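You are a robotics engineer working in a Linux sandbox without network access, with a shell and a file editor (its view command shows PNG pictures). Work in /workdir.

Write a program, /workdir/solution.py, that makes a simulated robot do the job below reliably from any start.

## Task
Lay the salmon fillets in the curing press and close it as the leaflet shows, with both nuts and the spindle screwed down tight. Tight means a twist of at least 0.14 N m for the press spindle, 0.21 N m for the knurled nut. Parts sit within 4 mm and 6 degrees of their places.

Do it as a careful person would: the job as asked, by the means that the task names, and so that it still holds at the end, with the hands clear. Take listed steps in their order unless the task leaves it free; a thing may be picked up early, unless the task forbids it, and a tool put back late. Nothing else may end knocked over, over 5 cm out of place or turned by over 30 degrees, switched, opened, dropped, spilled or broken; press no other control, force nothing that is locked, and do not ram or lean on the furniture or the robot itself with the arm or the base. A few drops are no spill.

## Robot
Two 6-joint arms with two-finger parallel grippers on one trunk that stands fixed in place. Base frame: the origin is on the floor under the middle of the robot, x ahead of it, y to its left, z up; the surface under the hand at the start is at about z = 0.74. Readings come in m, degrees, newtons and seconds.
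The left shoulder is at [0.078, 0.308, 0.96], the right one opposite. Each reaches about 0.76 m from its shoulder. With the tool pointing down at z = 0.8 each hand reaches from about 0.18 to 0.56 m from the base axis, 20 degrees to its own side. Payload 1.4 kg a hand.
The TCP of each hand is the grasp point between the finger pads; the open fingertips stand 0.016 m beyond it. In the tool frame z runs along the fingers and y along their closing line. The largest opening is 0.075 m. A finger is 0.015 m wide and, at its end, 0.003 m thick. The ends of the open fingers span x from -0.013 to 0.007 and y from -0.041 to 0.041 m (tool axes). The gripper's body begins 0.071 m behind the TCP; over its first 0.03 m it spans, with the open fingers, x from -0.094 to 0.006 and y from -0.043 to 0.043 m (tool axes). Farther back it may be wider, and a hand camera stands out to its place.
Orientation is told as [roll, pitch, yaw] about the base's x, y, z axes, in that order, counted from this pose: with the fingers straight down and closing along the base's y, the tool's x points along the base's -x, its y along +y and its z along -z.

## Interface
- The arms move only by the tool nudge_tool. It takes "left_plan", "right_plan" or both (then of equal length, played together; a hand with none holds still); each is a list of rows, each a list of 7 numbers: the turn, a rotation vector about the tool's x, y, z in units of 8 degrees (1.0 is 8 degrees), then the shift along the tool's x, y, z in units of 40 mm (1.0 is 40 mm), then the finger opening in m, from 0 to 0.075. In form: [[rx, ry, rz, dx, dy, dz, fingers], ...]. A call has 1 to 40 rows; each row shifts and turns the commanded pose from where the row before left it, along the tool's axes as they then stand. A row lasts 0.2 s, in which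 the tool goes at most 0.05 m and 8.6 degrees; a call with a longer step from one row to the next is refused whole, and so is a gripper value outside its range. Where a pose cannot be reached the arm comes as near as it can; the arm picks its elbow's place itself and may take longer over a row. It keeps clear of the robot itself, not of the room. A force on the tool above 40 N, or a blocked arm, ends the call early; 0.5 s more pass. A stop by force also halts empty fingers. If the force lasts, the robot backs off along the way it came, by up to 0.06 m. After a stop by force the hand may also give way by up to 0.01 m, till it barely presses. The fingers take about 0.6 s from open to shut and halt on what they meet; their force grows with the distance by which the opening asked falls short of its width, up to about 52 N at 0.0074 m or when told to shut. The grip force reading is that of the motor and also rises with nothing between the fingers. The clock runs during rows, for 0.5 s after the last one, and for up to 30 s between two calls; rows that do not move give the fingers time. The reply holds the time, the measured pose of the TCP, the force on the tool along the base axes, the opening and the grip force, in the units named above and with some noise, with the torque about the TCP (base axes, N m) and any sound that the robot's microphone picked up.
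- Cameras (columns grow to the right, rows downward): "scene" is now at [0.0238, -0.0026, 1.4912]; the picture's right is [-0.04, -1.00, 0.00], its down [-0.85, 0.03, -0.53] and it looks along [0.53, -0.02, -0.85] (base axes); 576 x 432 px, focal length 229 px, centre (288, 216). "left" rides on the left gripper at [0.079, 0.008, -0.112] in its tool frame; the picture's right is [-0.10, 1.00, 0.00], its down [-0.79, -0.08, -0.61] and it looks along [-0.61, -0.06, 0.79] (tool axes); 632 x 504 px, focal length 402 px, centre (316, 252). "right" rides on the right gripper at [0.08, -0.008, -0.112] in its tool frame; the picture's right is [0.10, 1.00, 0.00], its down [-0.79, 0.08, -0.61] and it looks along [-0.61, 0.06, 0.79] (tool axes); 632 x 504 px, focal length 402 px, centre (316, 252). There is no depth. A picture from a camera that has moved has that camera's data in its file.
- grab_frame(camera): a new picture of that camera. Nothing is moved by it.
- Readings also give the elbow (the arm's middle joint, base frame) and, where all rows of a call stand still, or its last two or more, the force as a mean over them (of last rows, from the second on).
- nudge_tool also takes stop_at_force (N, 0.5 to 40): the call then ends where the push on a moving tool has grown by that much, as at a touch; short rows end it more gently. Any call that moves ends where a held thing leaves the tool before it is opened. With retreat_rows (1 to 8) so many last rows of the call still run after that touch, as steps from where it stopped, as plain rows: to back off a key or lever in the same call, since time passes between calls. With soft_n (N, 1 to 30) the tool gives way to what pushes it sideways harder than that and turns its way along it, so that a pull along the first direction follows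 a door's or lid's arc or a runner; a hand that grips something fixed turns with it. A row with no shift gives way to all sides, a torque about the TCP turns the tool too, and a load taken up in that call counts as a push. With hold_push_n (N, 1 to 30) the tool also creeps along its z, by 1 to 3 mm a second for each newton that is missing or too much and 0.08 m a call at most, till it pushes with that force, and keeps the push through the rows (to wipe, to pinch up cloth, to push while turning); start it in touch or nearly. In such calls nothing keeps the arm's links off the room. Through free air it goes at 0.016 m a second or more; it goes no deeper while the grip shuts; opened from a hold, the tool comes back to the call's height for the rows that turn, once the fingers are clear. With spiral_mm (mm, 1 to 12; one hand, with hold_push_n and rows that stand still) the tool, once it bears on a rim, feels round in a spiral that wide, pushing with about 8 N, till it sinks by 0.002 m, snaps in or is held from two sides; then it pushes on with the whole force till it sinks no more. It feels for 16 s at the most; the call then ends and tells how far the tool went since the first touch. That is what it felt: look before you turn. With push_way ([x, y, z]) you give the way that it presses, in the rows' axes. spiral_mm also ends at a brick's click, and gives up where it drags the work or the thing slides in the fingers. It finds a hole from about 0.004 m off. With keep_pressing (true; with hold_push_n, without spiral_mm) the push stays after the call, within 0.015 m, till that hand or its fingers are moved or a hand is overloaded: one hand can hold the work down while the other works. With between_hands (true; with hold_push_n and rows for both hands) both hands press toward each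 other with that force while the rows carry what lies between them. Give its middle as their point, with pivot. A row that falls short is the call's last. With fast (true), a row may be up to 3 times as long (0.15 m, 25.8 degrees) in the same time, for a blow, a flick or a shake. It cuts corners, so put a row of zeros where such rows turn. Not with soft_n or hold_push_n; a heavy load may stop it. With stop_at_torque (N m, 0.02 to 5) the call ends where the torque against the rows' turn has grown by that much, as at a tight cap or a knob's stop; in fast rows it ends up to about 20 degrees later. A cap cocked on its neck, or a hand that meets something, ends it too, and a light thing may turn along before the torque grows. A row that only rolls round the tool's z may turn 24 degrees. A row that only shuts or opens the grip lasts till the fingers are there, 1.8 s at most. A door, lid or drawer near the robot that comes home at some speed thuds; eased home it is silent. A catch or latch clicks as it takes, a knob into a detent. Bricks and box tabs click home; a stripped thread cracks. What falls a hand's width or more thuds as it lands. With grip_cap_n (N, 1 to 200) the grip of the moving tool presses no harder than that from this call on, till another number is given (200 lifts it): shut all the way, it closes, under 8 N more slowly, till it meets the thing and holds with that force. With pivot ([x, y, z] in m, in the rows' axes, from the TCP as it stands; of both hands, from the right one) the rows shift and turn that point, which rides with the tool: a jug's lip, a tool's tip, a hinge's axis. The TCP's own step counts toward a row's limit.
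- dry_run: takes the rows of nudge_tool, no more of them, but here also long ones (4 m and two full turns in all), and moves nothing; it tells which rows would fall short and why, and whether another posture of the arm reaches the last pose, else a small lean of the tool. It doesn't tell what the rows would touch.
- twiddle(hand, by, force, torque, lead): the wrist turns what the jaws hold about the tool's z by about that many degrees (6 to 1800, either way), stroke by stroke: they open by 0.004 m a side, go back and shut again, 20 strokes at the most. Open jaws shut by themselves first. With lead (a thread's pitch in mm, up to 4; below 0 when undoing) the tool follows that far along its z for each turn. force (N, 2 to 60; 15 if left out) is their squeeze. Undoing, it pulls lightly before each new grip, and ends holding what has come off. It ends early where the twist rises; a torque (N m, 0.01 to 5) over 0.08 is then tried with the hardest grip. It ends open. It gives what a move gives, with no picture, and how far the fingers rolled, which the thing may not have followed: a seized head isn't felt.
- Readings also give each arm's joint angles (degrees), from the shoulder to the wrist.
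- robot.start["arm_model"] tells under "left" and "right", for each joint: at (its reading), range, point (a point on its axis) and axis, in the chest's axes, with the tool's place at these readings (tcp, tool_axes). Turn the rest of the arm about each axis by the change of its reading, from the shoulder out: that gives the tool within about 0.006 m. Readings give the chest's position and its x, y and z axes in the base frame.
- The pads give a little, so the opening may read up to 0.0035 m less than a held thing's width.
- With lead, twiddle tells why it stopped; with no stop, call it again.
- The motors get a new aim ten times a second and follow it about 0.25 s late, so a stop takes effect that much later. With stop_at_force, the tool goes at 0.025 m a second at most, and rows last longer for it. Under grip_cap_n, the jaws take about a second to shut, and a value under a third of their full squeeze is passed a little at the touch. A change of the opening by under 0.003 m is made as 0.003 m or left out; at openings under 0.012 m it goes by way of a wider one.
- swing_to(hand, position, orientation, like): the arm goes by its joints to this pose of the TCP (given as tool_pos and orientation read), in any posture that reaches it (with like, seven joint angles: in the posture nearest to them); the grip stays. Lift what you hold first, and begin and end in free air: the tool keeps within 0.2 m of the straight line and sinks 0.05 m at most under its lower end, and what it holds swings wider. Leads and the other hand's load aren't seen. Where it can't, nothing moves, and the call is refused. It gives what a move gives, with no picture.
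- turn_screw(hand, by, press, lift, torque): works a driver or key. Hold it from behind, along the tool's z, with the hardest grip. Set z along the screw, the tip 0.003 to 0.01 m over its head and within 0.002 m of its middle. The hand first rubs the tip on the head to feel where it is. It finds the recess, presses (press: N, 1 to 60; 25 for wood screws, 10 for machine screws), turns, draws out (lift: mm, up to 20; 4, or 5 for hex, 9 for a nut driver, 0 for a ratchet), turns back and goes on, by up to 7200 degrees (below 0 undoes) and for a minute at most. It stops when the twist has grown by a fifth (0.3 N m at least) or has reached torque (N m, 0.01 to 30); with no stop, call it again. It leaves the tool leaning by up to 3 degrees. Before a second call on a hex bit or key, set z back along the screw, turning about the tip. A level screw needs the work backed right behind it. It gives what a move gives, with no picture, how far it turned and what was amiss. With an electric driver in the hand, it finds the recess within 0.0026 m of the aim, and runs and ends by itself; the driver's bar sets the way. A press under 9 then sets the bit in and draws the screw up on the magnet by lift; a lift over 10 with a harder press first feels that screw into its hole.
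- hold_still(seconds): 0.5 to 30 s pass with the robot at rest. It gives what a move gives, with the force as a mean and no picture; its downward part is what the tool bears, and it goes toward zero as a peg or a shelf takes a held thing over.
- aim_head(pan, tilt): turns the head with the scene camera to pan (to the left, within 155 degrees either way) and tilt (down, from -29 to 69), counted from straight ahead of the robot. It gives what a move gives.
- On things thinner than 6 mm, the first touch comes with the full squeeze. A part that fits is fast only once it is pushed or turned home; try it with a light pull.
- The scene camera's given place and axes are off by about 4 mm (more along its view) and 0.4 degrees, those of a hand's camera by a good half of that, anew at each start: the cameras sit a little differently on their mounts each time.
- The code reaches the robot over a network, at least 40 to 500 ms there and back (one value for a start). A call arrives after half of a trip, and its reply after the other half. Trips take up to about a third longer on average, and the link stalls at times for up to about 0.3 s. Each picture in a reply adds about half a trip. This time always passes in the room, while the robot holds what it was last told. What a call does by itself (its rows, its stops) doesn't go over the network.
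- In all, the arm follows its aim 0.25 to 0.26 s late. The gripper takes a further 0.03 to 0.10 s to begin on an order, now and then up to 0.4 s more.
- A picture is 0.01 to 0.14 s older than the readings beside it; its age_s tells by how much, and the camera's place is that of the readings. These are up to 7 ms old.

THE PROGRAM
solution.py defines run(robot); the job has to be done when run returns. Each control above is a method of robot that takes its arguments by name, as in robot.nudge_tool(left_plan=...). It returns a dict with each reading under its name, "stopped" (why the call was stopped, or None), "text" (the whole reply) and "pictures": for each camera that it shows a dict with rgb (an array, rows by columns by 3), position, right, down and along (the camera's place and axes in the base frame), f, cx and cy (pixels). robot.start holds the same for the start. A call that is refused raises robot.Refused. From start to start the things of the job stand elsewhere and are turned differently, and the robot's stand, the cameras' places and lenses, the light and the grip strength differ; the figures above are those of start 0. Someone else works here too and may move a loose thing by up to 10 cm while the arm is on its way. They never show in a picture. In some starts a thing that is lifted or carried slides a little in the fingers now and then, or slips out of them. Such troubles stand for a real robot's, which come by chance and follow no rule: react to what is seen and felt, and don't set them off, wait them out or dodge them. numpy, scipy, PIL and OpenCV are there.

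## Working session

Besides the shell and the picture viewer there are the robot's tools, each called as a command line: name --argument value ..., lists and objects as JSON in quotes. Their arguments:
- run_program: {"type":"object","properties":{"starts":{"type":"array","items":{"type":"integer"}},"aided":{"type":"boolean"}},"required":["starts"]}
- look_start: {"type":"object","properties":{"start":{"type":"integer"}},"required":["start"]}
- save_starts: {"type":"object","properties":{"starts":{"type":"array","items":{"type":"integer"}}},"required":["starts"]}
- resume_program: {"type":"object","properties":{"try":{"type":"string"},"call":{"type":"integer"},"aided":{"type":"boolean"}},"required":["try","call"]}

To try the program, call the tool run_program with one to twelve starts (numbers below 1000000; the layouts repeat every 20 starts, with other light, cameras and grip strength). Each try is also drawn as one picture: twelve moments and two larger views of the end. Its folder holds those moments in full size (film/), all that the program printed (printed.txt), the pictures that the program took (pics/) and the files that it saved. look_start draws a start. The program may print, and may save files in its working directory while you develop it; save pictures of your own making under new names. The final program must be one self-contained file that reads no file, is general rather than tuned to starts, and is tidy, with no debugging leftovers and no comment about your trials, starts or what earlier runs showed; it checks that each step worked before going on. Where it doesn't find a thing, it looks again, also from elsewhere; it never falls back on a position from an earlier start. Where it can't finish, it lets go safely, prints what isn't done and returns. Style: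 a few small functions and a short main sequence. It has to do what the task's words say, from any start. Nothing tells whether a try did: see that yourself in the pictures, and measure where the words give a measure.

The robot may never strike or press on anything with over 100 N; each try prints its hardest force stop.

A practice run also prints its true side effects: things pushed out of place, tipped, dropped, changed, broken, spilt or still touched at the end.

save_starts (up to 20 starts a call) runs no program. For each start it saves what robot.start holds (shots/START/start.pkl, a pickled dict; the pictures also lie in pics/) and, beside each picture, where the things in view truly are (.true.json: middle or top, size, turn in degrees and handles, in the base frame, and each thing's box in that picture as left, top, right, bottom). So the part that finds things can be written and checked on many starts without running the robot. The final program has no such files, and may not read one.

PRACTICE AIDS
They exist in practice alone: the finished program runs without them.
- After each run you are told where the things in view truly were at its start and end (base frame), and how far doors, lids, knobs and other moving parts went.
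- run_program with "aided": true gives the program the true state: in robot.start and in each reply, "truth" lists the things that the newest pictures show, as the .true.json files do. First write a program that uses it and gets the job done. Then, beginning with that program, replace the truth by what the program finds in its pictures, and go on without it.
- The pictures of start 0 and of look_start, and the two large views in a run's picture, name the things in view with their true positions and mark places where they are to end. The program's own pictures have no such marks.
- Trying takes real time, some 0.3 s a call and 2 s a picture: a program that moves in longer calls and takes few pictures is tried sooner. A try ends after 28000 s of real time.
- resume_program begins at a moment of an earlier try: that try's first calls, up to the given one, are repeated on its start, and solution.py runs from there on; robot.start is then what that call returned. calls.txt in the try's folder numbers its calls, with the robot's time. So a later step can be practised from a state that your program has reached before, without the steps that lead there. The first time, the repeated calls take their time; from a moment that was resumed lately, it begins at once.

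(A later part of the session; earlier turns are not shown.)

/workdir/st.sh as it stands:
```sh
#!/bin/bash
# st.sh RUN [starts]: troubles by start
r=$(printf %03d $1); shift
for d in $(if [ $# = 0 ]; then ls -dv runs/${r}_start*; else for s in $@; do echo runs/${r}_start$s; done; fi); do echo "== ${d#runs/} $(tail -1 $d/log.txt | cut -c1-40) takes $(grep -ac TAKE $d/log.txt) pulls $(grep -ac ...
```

run_program --starts '[144,142,143,151,140,141,149,152,146,148,156,159]' --aided true

```text
start 144: the program ran to its end; ended at 2832 s after 1505 calls; force stops 0; side effects: none; picture: runs/042_start144/film.png
truly, at the start (base frame, m): press base middle [0.488, 0.037, 0.822], turned -91.0 degrees; curing dish middle [0.37, 0.308, 0.758], turned -92.0 degrees; drain rack middle [0.5, 0.312, 0.769], turned -90.0 degrees; salmon fillet middle [0.354, -0.168, 0.761], turned -83.0 degrees; lemon slice middle [0.424, -0.321, 0.753], turned 94.0 degrees; cucumber slice middle [0.31, -0.453, 0.745], turned 149.0 degrees; salmon fillet middle [0.367, -0.242, 0.761], turned -77.0 degrees; lemon slice middle [0.31, -0.372, 0.749], turned -46.0 degrees; cucumber slice middle [0.518, -0.433, 0.745], turned 21.0 degrees; juniper sachet middle [0.315, 0.044, 0.749], turned 113.0 degrees; press plate middle [0.522, -0.215, 0.753], turned -90.0 degrees; thrust cap middle [0.709, -0.184, 0.748], turned 73.0 degrees; press beam middle [0.602, 0.04, 0.75], turned -90.0 degrees; collar middle [0.596, 0.408, 0.744], turned 97.0 degrees; collar middle [0.611, 0.234, 0.744], turned -105.0 degrees; press spindle middle [0.719, -0.285, 0.756], turned 68.0 degrees
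truly, at the end (base frame, m): press base middle [0.483, 0.038, 0.822], turned -92.0 degrees; curing dish middle [0.484, 0.038, 0.782], turned 87.0 degrees; drain rack middle [0.484, 0.037, 0.797], turned -93.0 degrees; salmon fillet middle [0.481, -0.007, 0.789], turned -93.0 degrees; salmon fillet middle [0.487, 0.083, 0.789], turned -92.0 degrees; press plate middle [0.487, 0.038, 0.825], turned -94.0 degrees; thrust cap middle [0.486, 0.039, 0.838], turned 90.0 degrees; press beam middle [0.484, 0.039, 0.878], turned -92.0 degrees; collar middle [0.488, 0.156, 0.892], turned 47.0 degrees; press spindle middle [0.484, 0.039, 0.885], turned 120.0 degrees; knurled nut middle [0.488, 0.156, 0.905], turned 22.0 degrees; knurled nut middle [0.478, -0.08, 0.905], turned 27.0 degrees; fish board middle [0.37, -0.261, 0.744], turned -81.0 degrees; lemon peel tube middle [0.437, 0.72, 0.807], turned -90.0 degrees; pink pepper tube middle [0.497, 0.72, 0.807], turned -90.0 degrees
The press is packed and screwed down.

start 142: the program ran to its end; ended at 2492 s after 1249 calls; force stops 0; side effects: none; picture: runs/042_start142/film.png
truly, at the start (base frame, m): press base middle [0.477, -0.056, 0.822], turned -95.0 degrees; curing dish middle [0.377, 0.241, 0.758], turned -88.0 degrees; drain rack middle [0.517, 0.215, 0.769], turned -90.0 degrees; salmon fillet middle [0.309, -0.3, 0.761], turned 130.0 degrees; lemon slice middle [0.495, -0.501, 0.745], turned 32.0 degrees; cucumber slice middle [0.384, -0.406, 0.753], turned -96.0 degrees; salmon fillet middle [0.364, -0.559, 0.753], turned -87.0 degrees; lemon slice middle [0.404, -0.302, 0.753], turned 106.0 degrees; cucumber slice middle [0.497, -0.428, 0.745], turned 123.0 degrees;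 juniper sachet middle [0.328, -0.039, 0.749], turned -161.0 degrees; press plate middle [0.548, -0.282, 0.753], turned -6.0 degrees; thrust cap middle [0.58, -0.529, 0.748], turned -49.0 degrees; press beam middle [0.605, -0.067, 0.75], turned -90.0 degrees; collar middle [0.481, 0.379, 0.744], turned -40.0 degrees; collar middle [0.605, 0.184, 0.744], turned 44.0 degrees; press spindle middle [0.592, -0.401, 0.777], turned 175.0 degrees
truly, at the end (base frame, m): press base middle [0.476, -0.05, 0.822], turned -94.0 degrees; curing dish middle [0.478, -0.051, 0.782], turned -94.0 degrees; drain rack middle [0.478, -0.049, 0.797], turned -94.0 degrees; salmon fillet middle [0.474, -0.095, 0.789], turned 86.0 degrees; salmon fillet middle [0.48, -0.003, 0.789], turned -94.0 degrees; press plate middle [0.477, -0.051, 0.825], turned 86.0 degrees; thrust cap middle [0.477, -0.051, 0.838], turned 7.0 degrees; press beam middle [0.476, -0.051, 0.878], turned -94.0 degrees; collar middle [0.483, 0.067, 0.892], turned -102.0 degrees; collar middle [0.468, -0.168, 0.892], turned -50.0 degrees; press spindle middle [0.476, -0.051, 0.885], turned -154.0 degrees; knurled nut middle [0.484, 0.068, 0.905], turned -177.0 degrees; knurled nut middle [0.468, -0.168, 0.905], turned -41.0 degrees; fish board middle [0.359, -0.358, 0.744], turned -96.0 degrees; lemon peel tube middle [0.437, 0.62, 0.807], turned -90.0 degrees; cardamom tube middle [0.437, 0.675, 0.807], turned -90.0 degrees
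The press is packed and screwed down.

start 143: the program ran to its end; ended at 3500 s after 1521 calls; force stops 0; side effects: none; picture: runs/042_start143/film.png
truly, at the start (base frame, m): press base middle [0.517, 0.053, 0.822], turned -79.0 degrees; curing dish middle [0.435, 0.352, 0.758], turned -92.0 degrees; drain rack middle [0.568, 0.343, 0.769], turned -90.0 degrees; salmon fillet middle [0.743, -0.125, 0.753], turned 132.0 degrees; lemon slice middle [0.458, -0.331, 0.753], turned 6.0 degrees; cucumber slice middle [0.469, -0.446, 0.745], turned -91.0 degrees; salmon fillet middle [0.403, -0.2, 0.761], turned 73.0 degrees; lemon slice middle [0.384, -0.429, 0.745], turned 82.0 degrees; cucumber slice middle [0.553, -0.355, 0.745], turned -49.0 degrees; juniper sachet middle [0.353, 0.006, 0.749], turned -57.0 degrees; press plate middle [0.579, -0.201, 0.753], turned -87.0 degrees; thrust cap middle [0.766, -0.368, 0.748], turned 156.0 degrees; press beam middle [0.652, 0.04, 0.75], turned -90.0 degrees; collar middle [0.664, 0.408, 0.744], turned -109.0 degrees; collar middle [0.666, 0.223, 0.744], turned -115.0 degrees; press spindle middle [0.615, -0.434, 0.756], turned 0.0 degrees
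truly, at the end (base frame, m): press base middle [0.511, 0.046, 0.822], turned -83.0 degrees; curing dish middle [0.51, 0.047, 0.782], turned 97.0 degrees; drain rack middle [0.511, 0.048, 0.797], turned -83.0 degrees; salmon fillet middle [0.518, 0.002, 0.789], turned 98.0 degrees; salmon fillet middle [0.506, 0.09, 0.789], turned 98.0 degrees; press plate middle [0.511, 0.044, 0.825], turned -83.0 degrees; thrust cap middle [0.51, 0.044, 0.838], turned -162.0 degrees; press beam middle [0.511, 0.047, 0.878], turned -83.0 degrees; collar middle [0.497, 0.163, 0.892], turned -124.0 degrees; press spindle middle [0.511, 0.047, 0.885], turned 94.0 degrees; knurled nut middle [0.496, 0.163, 0.905], turned -19.0 degrees; knurled nut middle [0.526, -0.071, 0.905], turned 92.0 degrees; fish board middle [0.434, -0.261, 0.744], turned -93.0 degrees; lemon peel tube middle [0.487, 0.72, 0.807], turned -90.0 degrees
The press is packed and screwed down.

start 151: the program ran to its end; ended at 2032 s after 1055 calls; force stops 0; side effects: none; picture: runs/042_start151/film.png
truly, at the start (base frame, m): press base middle [0.464, -0.065, 0.822], turned -88.0 degrees; curing dish middle [0.372, 0.235, 0.758], turned -83.0 degrees; drain rack middle [0.512, 0.184, 0.769], turned -89.0 degrees; salmon fillet middle [0.719, -0.344, 0.753], turned 94.0 degrees; lemon slice middle [0.423, -0.306, 0.753], turned 154.0 degrees; cucumber slice middle [0.652, -0.251, 0.745], turned -23.0 degrees; salmon fillet middle [0.329, -0.318, 0.761], turned -108.0 degrees; lemon slice middle [0.387, -0.536, 0.745], turned 115.0 degrees; cucumber slice middle [0.303, -0.466, 0.751], turned 6.0 degrees; juniper sachet middle [0.319, 0.008, 0.749], turned -42.0 degrees;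 press plate middle [0.522, -0.315, 0.753], turned -90.0 degrees; press beam middle [0.593, -0.056, 0.75], turned -94.0 degrees; collar middle [0.614, 0.245, 0.744], turned -83.0 degrees; collar middle [0.55, 0.313, 0.744], turned -156.0 degrees; press spindle middle [0.518, -0.523, 0.756], turned 110.0 degrees; knurled nut middle [0.604, 0.122, 0.748], turned -34.0 degrees
truly, at the end (base frame, m): press base middle [0.463, -0.064, 0.822], turned -88.0 degrees; curing dish middle [0.464, -0.064, 0.782], turned -87.0 degrees; drain rack middle [0.464, -0.062, 0.797], turned -88.0 degrees; salmon fillet middle [0.462, -0.017, 0.789], turned 93.0 degrees; salmon fillet middle [0.465, -0.108, 0.789], turned -88.0 degrees; press plate middle [0.463, -0.064, 0.825], turned -88.0 degrees; thrust cap middle [0.463, -0.064, 0.838], turned -53.0 degrees; press beam middle [0.463, -0.064, 0.878], turned -87.0 degrees; collar middle [0.458, 0.053, 0.892], turned -150.0 degrees; press spindle middle [0.463, -0.064, 0.885], turned 121.0 degrees; knurled nut middle [0.458, 0.054, 0.905], turned -14.0 degrees; knurled nut middle [0.469, -0.182, 0.905], turned 91.0 degrees; lemon peel tube middle [0.437, 0.62, 0.807], turned -90.0 degrees; fish board middle [0.372, -0.36, 0.744], turned -90.0 degrees; cardamom tube middle [0.437, 0.675, 0.807], turned -90.0 degrees; pink pepper tube middle [0.497, 0.62, 0.807], turned -90.0 degrees
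The press is packed and screwed down.

start 140: the program ran to its end; ended at 2448 s after 1220 calls; force stops 0; side effects: none; picture: runs/042_start140/film.png
truly, at the start (base frame, m): press base middle [0.483, 0.052, 0.822], turned -92.0 degrees; curing dish middle [0.41, 0.313, 0.758], turned -88.0 degrees; drain rack middle [0.551, 0.307, 0.769], turned -94.0 degrees; salmon fillet middle [0.419, -0.144, 0.761], turned -96.0 degrees; lemon slice middle [0.6, -0.437, 0.745], turned -83.0 degrees; cucumber slice middle [0.79, -0.255, 0.745], turned 90.0 degrees; salmon fillet middle [0.426, -0.273, 0.761], turned -150.0 degrees; lemon slice middle [0.347, -0.438, 0.745], turned 117.0 degrees; cucumber slice middle [0.475, -0.418, 0.745], turned 26.0 degrees; juniper sachet middle [0.367, 0.023, 0.749], turned -174.0 degrees; press plate middle [0.589, -0.182, 0.753], turned -172.0 degrees; thrust cap middle [0.546, -0.3, 0.748], turned -104.0 degrees; press beam middle [0.637, 0.065, 0.75], turned -92.0 degrees; collar middle [0.554, 0.467, 0.744], turned 6.0 degrees; collar middle [0.649, 0.298, 0.744], turned -110.0 degrees; press spindle middle [0.728, -0.151, 0.756], turned -171.0 degrees
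truly, at the end (base frame, m): press base middle [0.482, 0.052, 0.822], turned -92.0 degrees; curing dish middle [0.482, 0.052, 0.782], turned -91.0 degrees; drain rack middle [0.484, 0.053, 0.797], turned 89.0 degrees; salmon fillet middle [0.481, 0.005, 0.789], turned -91.0 degrees; salmon fillet middle [0.483, 0.099, 0.789], turned -91.0 degrees; press plate middle [0.481, 0.053, 0.825], turned -92.0 degrees; thrust cap middle [0.481, 0.053, 0.838], turned -40.0 degrees; press beam middle [0.482, 0.053, 0.878], turned -92.0 degrees; collar middle [0.485, 0.17, 0.892], turned 6.0 degrees; press spindle middle [0.482, 0.053, 0.885], turned 118.0 degrees; knurled nut middle [0.485, 0.17, 0.905], turned 144.0 degrees; knurled nut middle [0.479, -0.066, 0.905], turned 32.0 degrees; fish board middle [0.414, -0.239, 0.744], turned -93.0 degrees; lemon peel tube middle [0.487, 0.72, 0.807], turned -90.0 degrees
The press is packed and screwed down.

start 141: the program ran to its end; ended at 2228 s after 1102 calls; force stops 0; side effects: none; picture: runs/042_start141/film.png
truly, at the start (base frame, m): press base middle [0.457, 0.04, 0.822], turned -90.0 degrees; curing dish middle [0.37, 0.315, 0.758], turned -103.0 degrees; drain rack middle [0.517, 0.315, 0.769], turned -90.0 degrees; salmon fillet middle [0.435, -0.344, 0.758], turned -130.0 degrees; lemon slice middle [0.287, -0.184, 0.751], turned -94.0 degrees; cucumber slice middle [0.322, -0.309, 0.753], turned 80.0 degrees; salmon fillet middle [0.354, -0.237, 0.761], turned -89.0 degrees; lemon slice middle [0.321, -0.438, 0.745], turned -143.0 degrees; cucumber slice middle [0.478, -0.222, 0.745], turned -152.0 degrees; juniper sachet middle [0.322, 0.068, 0.749], turned -6.0 degrees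; press plate middle [0.594, -0.22, 0.753], turned -84.0 degrees; thrust cap middle [0.477, -0.444, 0.748], turned 100.0 degrees; press beam middle [0.689, -0.001, 0.75], turned -6.0 degrees; collar middle [0.504, 0.44, 0.744], turned 137.0 degrees; collar middle [0.562, 0.469, 0.744], turned -54.0 degrees; press spindle middle [0.75, -0.199, 0.756], turned -115.0 degrees
truly, at the end (base frame, m): press base middle [0.457, 0.04, 0.822], turned -90.0 degrees; curing dish middle [0.457, 0.04, 0.782], turned 90.0 degrees; drain rack middle [0.458, 0.04, 0.797], turned 90.0 degrees; salmon fillet middle [0.457, 0.086, 0.789], turned -90.0 degrees; salmon fillet middle [0.455, -0.006, 0.789], turned -91.0 degrees; press plate middle [0.459, 0.039, 0.825], turned -91.0 degrees; thrust cap middle [0.459, 0.04, 0.838], turned -148.0 degrees; press beam middle [0.458, 0.039, 0.878], turned 90.0 degrees; collar middle [0.457, 0.158, 0.892], turned -83.0 degrees; press spindle middle [0.458, 0.039, 0.885], turned 60.0 degrees; knurled nut middle [0.457, 0.158, 0.905], turned -55.0 degrees; knurled nut middle [0.457, -0.078, 0.905], turned 165.0 degrees; fish board middle [0.353, -0.257, 0.744], turned -92.0 degrees; lemon peel tube middle [0.437, 0.72, 0.807], turned -90.0 degrees; pink pepper tube middle [0.497, 0.72, 0.807], turned -90.0 degrees; cardamom tube middle [0.437, 0.775, 0.807], turned -90.0 degrees
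The press is packed and screwed down.

start 149: the program ran to its end; ended at 2361 s after 1195 calls; force stops 0; side effects: none; picture: runs/042_start149/film.png
truly, at the start (base frame, m): press base middle [0.459, 0.056, 0.822], turned -92.0 degrees; curing dish middle [0.364, 0.337, 0.758], turned 88.0 degrees; drain rack middle [0.507, 0.328, 0.769], turned -90.0 degrees; salmon fillet middle [0.389, -0.193, 0.761], turned -47.0 degrees; lemon slice middle [0.338, -0.279, 0.753], turned -90.0 degrees; cucumber slice middle [0.443, -0.341, 0.753], turned -167.0 degrees; salmon fillet middle [0.34, -0.412, 0.758], turned -60.0 degrees; lemon slice middle [0.573, -0.435, 0.745], turned 2.0 degrees; cucumber slice middle [0.499, -0.419, 0.745], turned -110.0 degrees; juniper sachet middle [0.319, 0.01, 0.749], turned -2.0 degrees; press plate middle [0.522, -0.215, 0.753], turned -90.0 degrees; thrust cap middle [0.65, -0.431, 0.748], turned 81.0 degrees; press beam middle [0.755, -0.086, 0.75], turned -98.0 degrees; collar middle [0.503, 0.467, 0.744], turned -145.0 degrees; collar middle [0.61, 0.282, 0.744], turned -90.0 degrees; press spindle middle [0.686, -0.28, 0.756], turned 49.0 degrees
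truly, at the end (base frame, m): press base middle [0.459, 0.056, 0.822], turned -92.0 degrees; curing dish middle [0.457, 0.057, 0.782], turned -92.0 degrees; drain rack middle [0.458, 0.057, 0.797], turned 88.0 degrees; salmon fillet middle [0.457, 0.012, 0.789], turned -92.0 degrees; salmon fillet middle [0.461, 0.103, 0.789], turned -91.0 degrees; press plate middle [0.458, 0.057, 0.825], turned -92.0 degrees; thrust cap middle [0.458, 0.057, 0.838], turned 138.0 degrees; press beam middle [0.459, 0.056, 0.878], turned -92.0 degrees; collar middle [0.461, 0.175, 0.892], turned 145.0 degrees; press spindle middle [0.459, 0.056, 0.885], turned 148.0 degrees; knurled nut middle [0.462, 0.174, 0.905], turned 113.0 degrees; knurled nut middle [0.455, -0.061, 0.905], turned 36.0 degrees; fish board middle [0.385, -0.256, 0.744], turned -89.0 degrees; lemon peel tube middle [0.437, 0.72, 0.807], turned -90.0 degrees; cardamom tube middle [0.437, 0.775, 0.807], turned -90.0 degrees; pink pepper tube middle [0.497, 0.72, 0.807], turned -90.0 degrees
The press is packed and screwed down.

start 152: the program ran to its end; ended at 2505 s after 1143 calls; force stops 0; side effects: none; picture: runs/042_start152/film.png
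truly, at the start (base frame, m): press base middle [0.529, 0.063, 0.822], turned -91.0 degrees; curing dish middle [0.418, 0.323, 0.758], turned -101.0 degrees; drain rack middle [0.578, 0.36, 0.769], turned -90.0 degrees; salmon fillet middle [0.345, -0.155, 0.76], turned 11.0 degrees; lemon slice middle [0.463, -0.188, 0.753], turned 168.0 degrees; cucumber slice middle [0.77, -0.151, 0.745], turned 20.0 degrees; salmon fillet middle [0.401, -0.268, 0.761], turned 77.0 degrees; lemon slice middle [0.397, -0.384, 0.753], turned -47.0 degrees; cucumber slice middle [0.719, -0.228, 0.745], turned 108.0 degrees; juniper sachet middle [0.351, 0.039, 0.749], turned -1.0 degrees; press plate middle [0.561, -0.198, 0.753], turned -92.0 degrees; thrust cap middle [0.547, -0.321, 0.748], turned -64.0 degrees; press beam middle [0.657, 0.032, 0.75], turned -89.0 degrees; collar middle [0.635, 0.238, 0.744], turned -106.0 degrees; collar middle [0.664, 0.327, 0.744], turned -87.0 degrees; press spindle middle [0.543, -0.418, 0.756], turned 36.0 degrees
truly, at the end (base frame, m): press base middle [0.533, 0.052, 0.822], turned -89.0 degrees; curing dish middle [0.532, 0.052, 0.782], turned 91.0 degrees; drain rack middle [0.533, 0.052, 0.797], turned 91.0 degrees; salmon fillet middle [0.533, 0.007, 0.789], turned 91.0 degrees; salmon fillet middle [0.532, 0.099, 0.789], turned 91.0 degrees; press plate middle [0.533, 0.051, 0.825], turned -90.0 degrees; thrust cap middle [0.533, 0.051, 0.838], turned -18.0 degrees; press beam middle [0.533, 0.051, 0.878], turned -89.0 degrees; collar middle [0.531, 0.169, 0.892], turned -114.0 degrees; press spindle middle [0.533, 0.051, 0.885], turned 105.0 degrees; knurled nut middle [0.531, 0.17, 0.905], turned -33.0 degrees; knurled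 nut middle [0.534, -0.066, 0.905], turned -97.0 degrees; fish board middle [0.42, -0.282, 0.744], turned -87.0 degrees; lemon peel tube middle [0.487, 0.72, 0.807], turned -90.0 degrees
The press is packed and screwed down.

start 146: the program ran to its end; ended at 2678 s after 1236 calls; force stops 0; side effects: none; picture: runs/042_start146/film.png
truly, at the start (base frame, m): press base middle [0.54, 0.051, 0.822], turned -90.0 degrees; curing dish middle [0.431, 0.32, 0.758], turned -93.0 degrees; drain rack middle [0.573, 0.317, 0.769], turned -92.0 degrees; salmon fillet middle [0.373, -0.125, 0.761], turned -177.0 degrees; lemon slice middle [0.349, -0.386, 0.75], turned 126.0 degrees; cucumber slice middle [0.465, -0.425, 0.745], turned -26.0 degrees; salmon fillet middle [0.405, -0.223, 0.761], turned -84.0 degrees; lemon slice middle [0.413, -0.356, 0.753], turned -174.0 degrees; cucumber slice middle [0.713, -0.386, 0.745], turned -28.0 degrees; juniper sachet middle [0.4, -0.003, 0.749], turned 148.0 degrees; press plate middle [0.58, -0.207, 0.753], turned -94.0 degrees; thrust cap middle [0.556, -0.436, 0.748], turned 8.0 degrees; press beam middle [0.652, 0.04, 0.75], turned -90.0 degrees; collar middle [0.662, 0.37, 0.744], turned -90.0 degrees; collar middle [0.447, 0.485, 0.744], turned 62.0 degrees; press spindle middle [0.794, -0.201, 0.756], turned 133.0 degrees
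truly, at the end (base frame, m): press base middle [0.537, 0.049, 0.822], turned -91.0 degrees; curing dish middle [0.537, 0.048, 0.782], turned 89.0 degrees; drain rack middle [0.538, 0.05, 0.797], turned -91.0 degrees; salmon fillet middle [0.536, 0.003, 0.789], turned -91.0 degrees; salmon fillet middle [0.539, 0.096, 0.789], turned -91.0 degrees; press plate middle [0.539, 0.047, 0.825], turned -91.0 degrees; thrust cap middle [0.539, 0.047, 0.838], turned 101.0 degrees; press beam middle [0.537, 0.049, 0.878], turned -91.0 degrees; collar middle [0.54, 0.168, 0.892], turned -1.0 degrees; press spindle middle [0.537, 0.049, 0.885], turned 91.0 degrees; knurled nut middle [0.54, 0.167, 0.905], turned 64.0 degrees; knurled nut middle [0.534, -0.069, 0.905], turned -154.0 degrees; fish board middle [0.406, -0.243, 0.744], turned -87.0 degrees; lemon peel tube middle [0.487, 0.72, 0.807], turned -90.0 degrees
The press is packed and screwed down.

start 148: the program ran to its end; ended at 2234 s after 1137 calls; force stops 0; side effects: none; picture: runs/042_start148/film.png
truly, at the start (base frame, m): press base middle [0.513, 0.095, 0.822], turned -87.0 degrees; curing dish middle [0.416, 0.36, 0.758], turned -93.0 degrees; drain rack middle [0.565, 0.36, 0.769], turned -94.0 degrees; salmon fillet middle [0.44, -0.097, 0.761], turned 101.0 degrees; cucumber slice middle [0.387, -0.395, 0.745], turned 90.0 degrees; salmon fillet middle [0.365, -0.228, 0.761], turned -32.0 degrees; lemon slice middle [0.472, -0.345, 0.751], turned 124.0 degrees; cucumber slice middle [0.745, -0.196, 0.745], turned 124.0 degrees; juniper sachet middle [0.368, 0.117, 0.749], turned -168.0 degrees; press plate middle [0.568, -0.152, 0.753], turned -91.0 degrees; press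 beam middle [0.653, 0.106, 0.75], turned -92.0 degrees; collar middle [0.447, 0.508, 0.744], turned 60.0 degrees; collar middle [0.662, 0.36, 0.744], turned -90.0 degrees; press spindle middle [0.675, -0.106, 0.756], turned 89.0 degrees; knurled nut middle [0.351, 0.213, 0.748], turned -81.0 degrees; knurled nut middle [0.391, -0.024, 0.748], turned -48.0 degrees
truly, at the end (base frame, m): press base middle [0.518, 0.09, 0.822], turned -86.0 degrees; curing dish middle [0.516, 0.088, 0.782], turned 94.0 degrees; drain rack middle [0.517, 0.091, 0.797], turned -86.0 degrees; salmon fillet middle [0.522, 0.046, 0.789], turned 94.0 degrees; salmon fillet middle [0.515, 0.136, 0.789], turned 94.0 degrees; press plate middle [0.518, 0.09, 0.825], turned -86.0 degrees; thrust cap middle [0.519, 0.09, 0.838], turned -157.0 degrees; press beam middle [0.517, 0.09, 0.878], turned -86.0 degrees; collar middle [0.508, 0.207, 0.892], turned -2.0 degrees; press spindle middle [0.517, 0.09, 0.885], turned 94.0 degrees; knurled nut middle [0.509, 0.208, 0.905], turned -45.0 degrees; knurled nut middle [0.526, -0.028, 0.905], turned -14.0 degrees; fish board middle [0.422, -0.21, 0.744], turned -90.0 degrees
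The press is packed and screwed down.

start 156: the program ran to its end; ended at 2371 s after 1244 calls; force stops 0; side effects: none; picture: runs/042_start156/film.png
truly, at the start (base frame, m): press base middle [0.472, 0.063, 0.822], turned -93.0 degrees; curing dish middle [0.378, 0.365, 0.758], turned -82.0 degrees; drain rack middle [0.517, 0.315, 0.769], turned -90.0 degrees; salmon fillet middle [0.293, -0.144, 0.758], turned -8.0 degrees; lemon slice middle [0.493, -0.35, 0.745], turned -120.0 degrees; cucumber slice middle [0.294, -0.36, 0.749], turned -32.0 degrees; salmon fillet middle [0.375, -0.269, 0.761], turned -10.0 degrees; lemon slice middle [0.442, -0.445, 0.745], turned 176.0 degrees; cucumber slice middle [0.735, -0.316, 0.745], turned -6.0 degrees; juniper sachet middle [0.329, 0.08, 0.749], turned 41.0 degrees; press plate middle [0.508, -0.198, 0.753], turned -95.0 degrees; thrust cap middle [0.701, -0.165, 0.748], turned 154.0 degrees; press beam middle [0.6, 0.04, 0.75], turned -91.0 degrees; collar middle [0.541, 0.451, 0.744], turned -120.0 degrees; collar middle [0.611, 0.237, 0.744], turned -85.0 degrees; press spindle middle [0.714, -0.013, 0.756], turned 137.0 degrees
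truly, at the end (base frame, m): press base middle [0.473, 0.063, 0.822], turned -93.0 degrees; curing dish middle [0.473, 0.062, 0.782], turned 88.0 degrees; drain rack middle [0.472, 0.064, 0.797], turned 87.0 degrees; salmon fillet middle [0.473, 0.018, 0.789], turned 87.0 degrees; salmon fillet middle [0.477, 0.108, 0.789], turned 88.0 degrees; press plate middle [0.472, 0.063, 0.825], turned -92.0 degrees; thrust cap middle [0.472, 0.062, 0.838], turned -155.0 degrees; press beam middle [0.473, 0.063, 0.878], turned -93.0 degrees; collar middle [0.478, 0.181, 0.892], turned -141.0 degrees; press spindle middle [0.473, 0.063, 0.885], turned 91.0 degrees; knurled nut middle [0.478, 0.181, 0.905], turned 111.0 degrees; knurled nut middle [0.467, -0.055, 0.905], turned 113.0 degrees; fish board middle [0.372, -0.26, 0.744], turned -90.0 degrees; lemon peel tube middle [0.437, 0.72, 0.807], turned -90.0 degrees; cardamom tube middle [0.437, 0.775, 0.807], turned -90.0 degrees; pink pepper tube middle [0.497, 0.72, 0.807], turned -90.0 degrees
The press is packed and screwed down.

start 159: the program ran to its end; ended at 2617 s after 1349 calls; force stops 0; side effects: none; picture: runs/042_start159/film.png
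truly, at the start (base frame, m): press base middle [0.49, -0.014, 0.822], turned -89.0 degrees; curing dish middle [0.357, 0.286, 0.758], turned -88.0 degrees; drain rack middle [0.516, 0.307, 0.769], turned -91.0 degrees; salmon fillet middle [0.372, -0.215, 0.761], turned -93.0 degrees; lemon slice middle [0.3, -0.356, 0.75], turned -165.0 degrees; cucumber slice middle [0.313, -0.494, 0.745], turned -13.0 degrees; salmon fillet middle [0.407, -0.394, 0.761], turned -40.0 degrees; lemon slice middle [0.506, -0.455, 0.745], turned -46.0 degrees; cucumber slice middle [0.756, -0.367, 0.745], turned 90.0 degrees; juniper sachet middle [0.351, -0.083, 0.749], turned -2.0 degrees; press plate middle [0.522, -0.265, 0.753], turned -90.0 degrees; thrust cap middle [0.437, -0.496, 0.748], turned -69.0 degrees; press beam middle [0.602, -0.01, 0.75], turned -90.0 degrees; collar middle [0.612, 0.38, 0.744], turned 136.0 degrees; collar middle [0.317, 0.027, 0.744], turned -32.0 degrees; press spindle middle [0.611, -0.484, 0.756], turned -81.0 degrees
truly, at the end (base frame, m): press base middle [0.489, -0.014, 0.822], turned -89.0 degrees; curing dish middle [0.489, -0.016, 0.782], turned -88.0 degrees; drain rack middle [0.49, -0.015, 0.797], turned -88.0 degrees; salmon fillet middle [0.491, -0.064, 0.789], turned -90.0 degrees; salmon fillet middle [0.489, 0.031, 0.789], turned -89.0 degrees; press plate middle [0.489, -0.016, 0.825], turned -88.0 degrees; thrust cap middle [0.49, -0.016, 0.838], turned 17.0 degrees; press beam middle [0.488, -0.015, 0.878], turned -89.0 degrees; collar middle [0.487, 0.103, 0.892], turned 120.0 degrees; press spindle middle [0.488, -0.015, 0.885], turned 61.0 degrees; knurled nut middle [0.486, 0.103, 0.905], turned -59.0 degrees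; knurled nut middle [0.492, -0.132, 0.905], turned 5.0 degrees; fish board middle [0.372, -0.31, 0.744], turned -90.0 degrees; lemon peel tube middle [0.437, 0.67, 0.807], turned -90.0 degrees; cardamom tube middle [0.437, 0.725, 0.807], turned -90.0 degrees; pink pepper tube middle [0.497, 0.67, 0.807], turned -90.0 degrees
The press is packed and screwed down.
```

```bash
cd /workdir && ./st.sh 42 2>&1 | tail -60 && python3 audit.py 42 2>&1 | tail -60
```

```text
== 042_start140 [1220 2448.2] END cpu 357 takes 19 pulls 2
 1054: press spindle has moved x2;
== 042_start141 [1102 2227.8] END cpu 345 takes 19 pulls 1
 529: press beam has moved; 630: collar has moved;
== 042_start142 [1249 2492.1] END cpu 386 takes 22 pulls 1
 359: lemon slice is not in the hand as it should be; 442: press plate is not where it was; 526: press beam has moved; 605: collar has shifted in the hand; 784: knurled nut has moved; 786: knurled nut is not where it was;
== 042_start143 [1521 3500.1] END cpu 486 takes 30 pulls 2
 [152: 346.4] PRINT salmon fillet: there is no room at the salmon fillet; 166: right arm was stopped: stopped in row 4 (right hand): the held thing left the tool; the com; 182: right arm was stopped: stopped in row 7 (right hand): the held thing left the tool; the com; 258: juniper sachet has shifted in the hand; 1308: press spindle is not in the hand as it should be; 1324: press spindle is not where it was;
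== 042_start144 [1505 2831.7] END cpu 471 takes 23 pulls 1
 225: juniper sachet has shifted in the hand x3; 665: press beam has moved; 811: collar does not go on; 1260: press spindle is not where it was;
== 042_start146 [1236 2677.8] END cpu 430 takes 19 pulls 4
 492: press beam has moved; 981: press spindle is not where it was x3;
== 042_start148 [1137 2233.6] END cpu 334 takes 19 pulls 3
 150: salmon fillet is not where it was; 818: right arm cannot reach that far; 971: press spindle has moved;
== 042_start149 [1195 2361.1] END cpu 369 takes 24 pulls 1
 117: salmon fillet is not where it was x2; 134: salmon fillet is not in the hand as it should be; 398: lemon slice has moved; 1040: press spindle has moved;
== 042_start151 [1055 2032.2] END cpu 340 takes 19 pulls 0
 49: left arm was stopped: stopped in row 5 (left hand): the held thing left the tool; the comman;
== 042_start152 [1143 2505.3] END cpu 345 takes 18 pulls 2
 199: juniper sachet has moved; 488: press beam has moved; 809: right arm cannot reach that far;
== 042_start156 [1244 2371.0] END cpu 361 takes 20 pulls 0
 722: right arm cannot reach that far;
== 042_start159 [1349 2616.9] END cpu 417 takes 26 pulls 1
 [317: 583.6] PRINT juniper sachet: there is no room at the juniper sachet; [325: 605.8] PRINT juniper sachet: there is no room at the juniper sachet; [335: 631.5] PRINT juniper sachet: there is no room at the juniper sachet; [344: 654.6] PRINT juniper sachet: there is no room at the juniper sachet; 358: juniper sachet is not where it was; 364: juniper sachet has moved; [372: 718.2] PRINT juniper sachet: there is no room at the juniper sachet;
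140 dis 0.0 rac 2.2 sac 1.4 fil 1.2 fil 1.2 cuc 1.6 cuc 0.6 lem 1.0 lem 1.0 pla 1.4 cap 1.4 bea 1.0
141 dis 0.0 rac 1.0 sac 1.0 fil 2.0 fil 0.0 cuc 1.0 cuc 2.2 lem 2.0 lem 2.2 pla 2.2 cap 2.0 bea 1.4
142 dis 2.2 rac 2.2 sac 1.0 fil 1.5 fil 1.4 cuc 0.7 cuc 0.9 lem 1.5 lem 1.7 pla 1.4 cap 1.4 bea 1.0
143 dis 1.4 rac 2.0 sac 2.0 fil 2.2 fil 1.8 cuc 0.6 cuc 1.7 lem 1.9 lem 0.8 pla 2.0 cap 2.2 bea 1.0
144 dis 1.0 rac 1.4 sac 1.4 fil 1.0 fil 2.6 cuc 1.6 cuc 1.2 lem 0.7 lem 1.8 pla 4.0 cap 3.2 bea 1.4
146 dis 1.0 rac 1.4 sac 1.4 fil 0.2 fil 1.6 cuc 0.5 cuc 1.3 lem 0.9 lem 1.3 pla 2.8 cap 2.8 bea 0.0
148 dis 2.8 rac 1.4 sac 2.2 fil 2.0 fil 0.2 cuc 0.6 cuc 0.9 lem 1.7 lem 0.6 pla 0.0 cap 1.0 bea 1.0
149 dis 2.2 rac 1.4 sac 1.0 fil 2.0 fil 1.1 cuc 1.3 cuc 1.3 lem 0.9 lem 1.4 pla 1.4 cap 1.4 bea 0.0
151 dis 1.0 rac 2.2 sac 1.4 fil 2.0 fil 1.2 cuc 2.4 cuc 0.9 lem 0.4 lem 0.4 pla 0.0 cap 0.0 bea 0.0
152 dis 1.0 rac 0.0 sac 1.0 fil 1.3 fil 1.0 cuc 0.6 cuc 0.9 lem 0.9 lem 0.6 pla 1.0 cap 1.0 bea 1.0
156 dis 1.0 rac 1.4 sac 0.0 fil 2.6 fil 1.8 cuc 1.6 cuc 0.7 lem 1.2 lem 1.3 pla 1.0 cap 1.4 bea 0.0
159 dis 2.0 rac 1.4 sac 2.0 fil 4.2 fil 1.3 cuc 1.3 cuc 1.6 lem 1.3 lem 1.0 pla 2.0 cap 2.2 bea 1.4
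```

```bash
cd /workdir && python3 nud.py 42 1.5 2>&1 | tail -80; cat build.sh; wc -l src/*
```

```text
== 140
  142 assemble/release/rise fil0[-2  1] tcp [-0.9  2.7 38.3] w49>49
== 141
  172 _run_code/assemble/take/shut/jaws fil0[-2  0] tcp [0.  0.2 0.2] w53>47
  191 assemble/lower/trim fil0[4 1] tcp [4.4 0.4 3.7] w47>47
== 142
  235 _run_code/assemble/release/let_go/jaws rac0[-2  0] tcp [ 1.2  0.6 -0.2] w47>50
== 143
  105 assemble/release/rise rac0[2 0] tcp [ 1.7  1.1 36.1] w25>25
  229 _run_code/assemble/release/let_go/jaws dis0[-2  0] rac0[-4  1] fil0[-3  0] tcp [0.7 0.3 0.2] w46>49
  301 _run_code/assemble/release/let_go/jaws fil0[2 1] tcp [-0.3 -0.4 -0.7] w22>25
  353 assemble/withdraw/take/approach/glide rac0[2 0] tcp [ -0.5  -0.1 -20.7] w55>55
  355 _run_code/assemble/withdraw/take/shut/jaws fil0[-2 -1] tcp [-0.2  0.7 -1.2] w55>46
  485 _run_code/assemble/release/let_go/jaws rac0[-3  0] fil0[-2  0] tcp [0.8 1.9 0.9] w46>49
  787 assemble/thread/peck/feel/creep pla0[-1  2] tcp [-0.9  2.6 -7.9] w36>36
  790 assemble/thread/<genexpr>/sink/glide pla0[ 1 -2] tcp [-0.1 -2.  -2.3] w36>36
== 144
  633 assemble/thread/peck/feel/creep pla0[0 2] tcp [-0.9  1.8 -7.4] w36>36
  1241 _run_code/tighten/stroke/swing fil0[ 0 -2] cuc0[-1 -1] tcp [-10.1  17.    5.2] w28>0
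  1295 assemble/take/approach/trim pla0[0 2] tcp [-1.  -0.8 -0.2] w69>69
== 146
  370 assemble/lower/glide lem0[0 2] tcp [ -3.4   4.5 -25.3] w41>41
  862 _run_code/tighten/stroke/swing fil0[-1 -1] tcp [-5.   0.5 -1.1] w28>29
== 148
  790 _run_code/tighten/stroke/swing fil0[-1 -1] tcp [-15.9  -4.7  -4.2] w29>27
== 149
  199 assemble/take/approach/glide fil0[2 0] tcp [  0.3  -1.5 -36.4] w60>60
  201 _run_code/assemble/take/shut/jaws fil0[-2  0] tcp [ 0.4  0.1 -0.6] w60>46
  299 _run_code/assemble/release/let_go/jaws fil0[2 0] tcp [-1.3 -0.5 -0.3] w22>25
== 151
  199 assemble/lower/sink/glide rac0[-2  0] fil0[-2  0] tcp [ -0.2  -1.  -21.7] w46>46
  241 _run_code/assemble/release/let_go/jaws fil0[2 0] tcp [-0.1  0.1  0.1] w22>25
== 152
  728 _run_code/tighten/stroke/swing cuc0[ 2 -1] tcp [-11.3  -3.   -3.3] w29>28
  765 _run_code/tighten/stroke/swing cuc0[1 1] tcp [-11.2  -9.6  -5.1] w29>29
  805 _run_code/tighten/stroke/swing cuc0[1 1] tcp [ -8.  -11.   -4.4] w29>28
== 156
== 159
  108 _run_code/assemble/release/let_go/jaws dis0[2 1] tcp [-5.7  0.2  0.3] w3>25
  280 _run_code/assemble/take/shut/jaws sac0[2 1] tcp [1.4 1.4 0.4] w29>22
  305 assemble/lower/trim sac0[6 5] tcp [ 7.6  3.7 -0.9] w22>22
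  306 assemble/lower/trim sac0[2 1] tcp [1.1 1.6 0.2] w22>22
  457 _run_code/assemble/release/let_go/jaws cuc1[2 1] tcp [-0.5 -0.5 -0.1] w41>56
  655 assemble/thread/<genexpr>/sink/glide pla0[ 1 -3] tcp [ 1.8 -2.  -2.3] w36>36
#!/bin/bash
# build.sh [experiment.py]: dev build; with "final" the plain program
cd /workdir
if [ "$1" = final ]; then cat src/*.py > solution.py; else (echo "import os; os.environ['OMP_NUM_THREADS']=os.environ['OPENBLAS_NUM_THREADS']='1'"; cat src/*.py dev.py $1) > solution.py; fi
python3 -c "import ast;ast.parse(open('solution.py').read())" && wc -l solution.py
   273 src/a_geom.py
   261 src/b_see.py
   159 src/c_arm.py
   240 src/d_world.py
   154 src/e_move.py
   390 src/f_plan.py
   166 src/g_cell.py
   247 src/h_skill.py
   105 src/i_screw.py
   166 src/m_main.py
  2161 total
```

```bash
cd /workdir && cat audit.py; python3 audit.py 42 159 fil sac 2>&1 | tail -60; cat ev.sh
```

```text
"""audit.py RUN [start name]: true offsets (mm) of the parts from their seats at their last sighting; or one part's history"""
import sys,glob,pickle,numpy as np
SE={'curing dish':[(0,0)],'drain rack':[(0,0)],'juniper sachet':[(0,0)],'salmon fillet':[(46,0),(-46,0)],'cucumber slice':[(46,-23),(-46,23)],'lemon slice':[(46,23),(-46,-23)],'press plate':[(0,0)],'thrust cap':[(0,0)],'press beam':[(0,0)]}
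def hist(d):
    b=None
    for f in sorted(glob.glob(d+'/rec/*.pkl')):
        T=pickle.load(open(f,'rb'))['truth'] or []
        for t in T:
            if t['name']=='press base': b=t
        if not b: continue
        a=np.radians(b['yaw']); R=np.array([[np.cos(a),np.sin(a)],[-np.sin(a),np.cos(a)]])
        for t in T:
            p=R@(np.subtract(t['centre'],b['centre'])[:2])*1000
            for i,s in enumerate(SE.get(t['name'],[])):
                if np.hypot(*(p-s))<25 and t['centre'][2]<(.88 if 'beam' in t['name'] else .84): yield int(f[-8:-4]),t['name'],i,p-s,(t['yaw']-b['yaw']+45)%90-45,t['tilt'],t['centre'][2],b
r=int(sys.argv[1]) if __name__=='__main__' else 0
if not r: pass
elif len(sys.argv)>2:
    last={}
    for c,n,i,p,y,tl,z,b in hist(f'runs/{r:03d}_start{sys.argv[2]}'):
        if any(k in n for k in sys.argv[3:]):
            s=f'{p.round().astype(int)} y{y:.0f} t{tl} z{z*1000-740:.0f}'
            if last.get((n,i))!=s: last[n,i]=s; print(c,n.replace(' slice','').split()[-1][:4]+str(i),s,end='; ')
    print()
else:
    for d in sorted(glob.glob(f'runs/{r:03d}_start*'),key=lambda d:int(d.split('start')[1])):
        L={(n,i):(p,y,tl) for c,n,i,p,y,tl,z,b in hist(d)}
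        print(d.split('start')[1],' '.join(f"{n.replace(' slice','').split()[-1][:3]} {np.hypot(*L[n,i][0]):.1f}"+(f'/y{L[n,i][1]:.0f}' if abs(L[n,i][1])>3 and 'slice' not in n and 'cap' not in n else '')+(f'/t{L[n,i][2]}' if L[n,i][2]>2 else '') for n in SE for i in (0,1) if (n,i) in L))
136 fill0 [ 1 -4] y-1 t1 z82; 142 fill0 [-1 -1] y1 t1 z75; 147 fill0 [ 3 -2] y0 t1 z51; 156 fill0 [2 0] y0 t0 z49; 174 fill1 [ 1 -2] y2 t4 z79; 180 fill1 [ 3 -1] y1 t2 z71; 184 fill1 [ 2 -2] y1 t2 z51; 192 fill1 [ 1 -2] y1 t0 z49; 202 fill0 [1 0] y0 t0 z49; 202 fill1 [ 0 -1] y1 t0 z49; 206 fill1 [ 2 -3] y1 t1 z80; 210 fill1 [-1  0] y1 t0 z82; 215 fill1 [ 0 -3] y1 t1 z73; 220 fill1 [ 2 -1] y0 t1 z51; 230 fill1 [0 0] y0 t0 z49; 246 sach0 [3 3] y0 t1 z84; 253 sach0 [1 3] y0 t1 z72; 257 sach0 [-2  2] y0 t1 z51; 267 sach0 [-2  2] y0 t0 z45; 283 sach0 [0 3] y0 t0 z77; 285 sach0 [2 6] y-1 t0 z85; 294 sach0 [2 3] y-2 t0 z71; 297 sach0 [-1  0] y-2 t1 z72; 303 sach0 [-5  1] y0 t1 z45; 311 fill0 [2 0] y0 t0 z49; 311 sach0 [4 7] y-1 t0 z45; 358 sach0 [5 7] y0 t0 z45; 389 fill0 [3 0] y0 t0 z49; 395 fill0 [4 1] y-1 t0 z49; 395 sach0 [ 8 10] y1 t1 z83; 397 sach0 [0 2] y1 t0 z79; 402 sach0 [ 0 -1] y1 t0 z72; 407 sach0 [ 1 -1] y1 t0 z48; 415 sach0 [2 0] y1 t0 z45; 461 fill1 [1 1] y0 t0 z49; 891 fill0 [3 1] y-1 t0 z49; 891 fill1 [0 1] y0 t0 z49; 891 sach0 [1 0] y1 t0 z45; 1144 fill0 [4 1] y-1 t0 z49; 1144 fill1 [1 1] y0 t0 z49; 1144 sach0 [2 0] y1 t0 z45; 
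#!/bin/bash
# ev.sh run start [from to]: events in one line
awk -v a=${3:-0} -v b=${4:-99999} '{n=$0; sub(/^\[ */,"",n); split(n,x," "); if (x[1]+0>=a && x[1]+0<=b) print}' runs/$(printf %03d $1)_start$2/log.txt | grep -a -E "TAKE|PULL|SPOT|PRINT|RESULT|UPSET|REFOUND|Error" | sed -E -e 's/^\[ *([0-9]+) +[0-9.]+\]/\1/' -e 's/TAKE (...)[a-z]* \[[^]]*\] (.)[a-z]* (R?)(OUGH)? cost ([0-9]+)[.0-9]* (w[0-9]+) lean ([0-9]+) tilt ([-0-9]+) swing ([-0-9]+).*/\1 \2\3 \6 l\7 t\8 s\9/' -e 's/ s-?0$//' -e 's/PULL (...).*/PULL \1/' -e 's/^[0-9]+ SPOT.*lean /> /' -e 's/PRINT [^:]*: the /! /' -e 's/(press|knurled|thrust|salmon) [a-z]+ ?//' -e 's/err\[[^]]*\]//' -e 's/ +/ /g' | awk '{k=$0; sub(/^[0-9]+ /,"",k); if(k==p){n++}else{if(n>1)printf " x%d",n; printf "%s%s",(NR>1?"; ":""),$0; n=1}; p=k} END{if(n>1)printf " x%d",n; print ""}'
```

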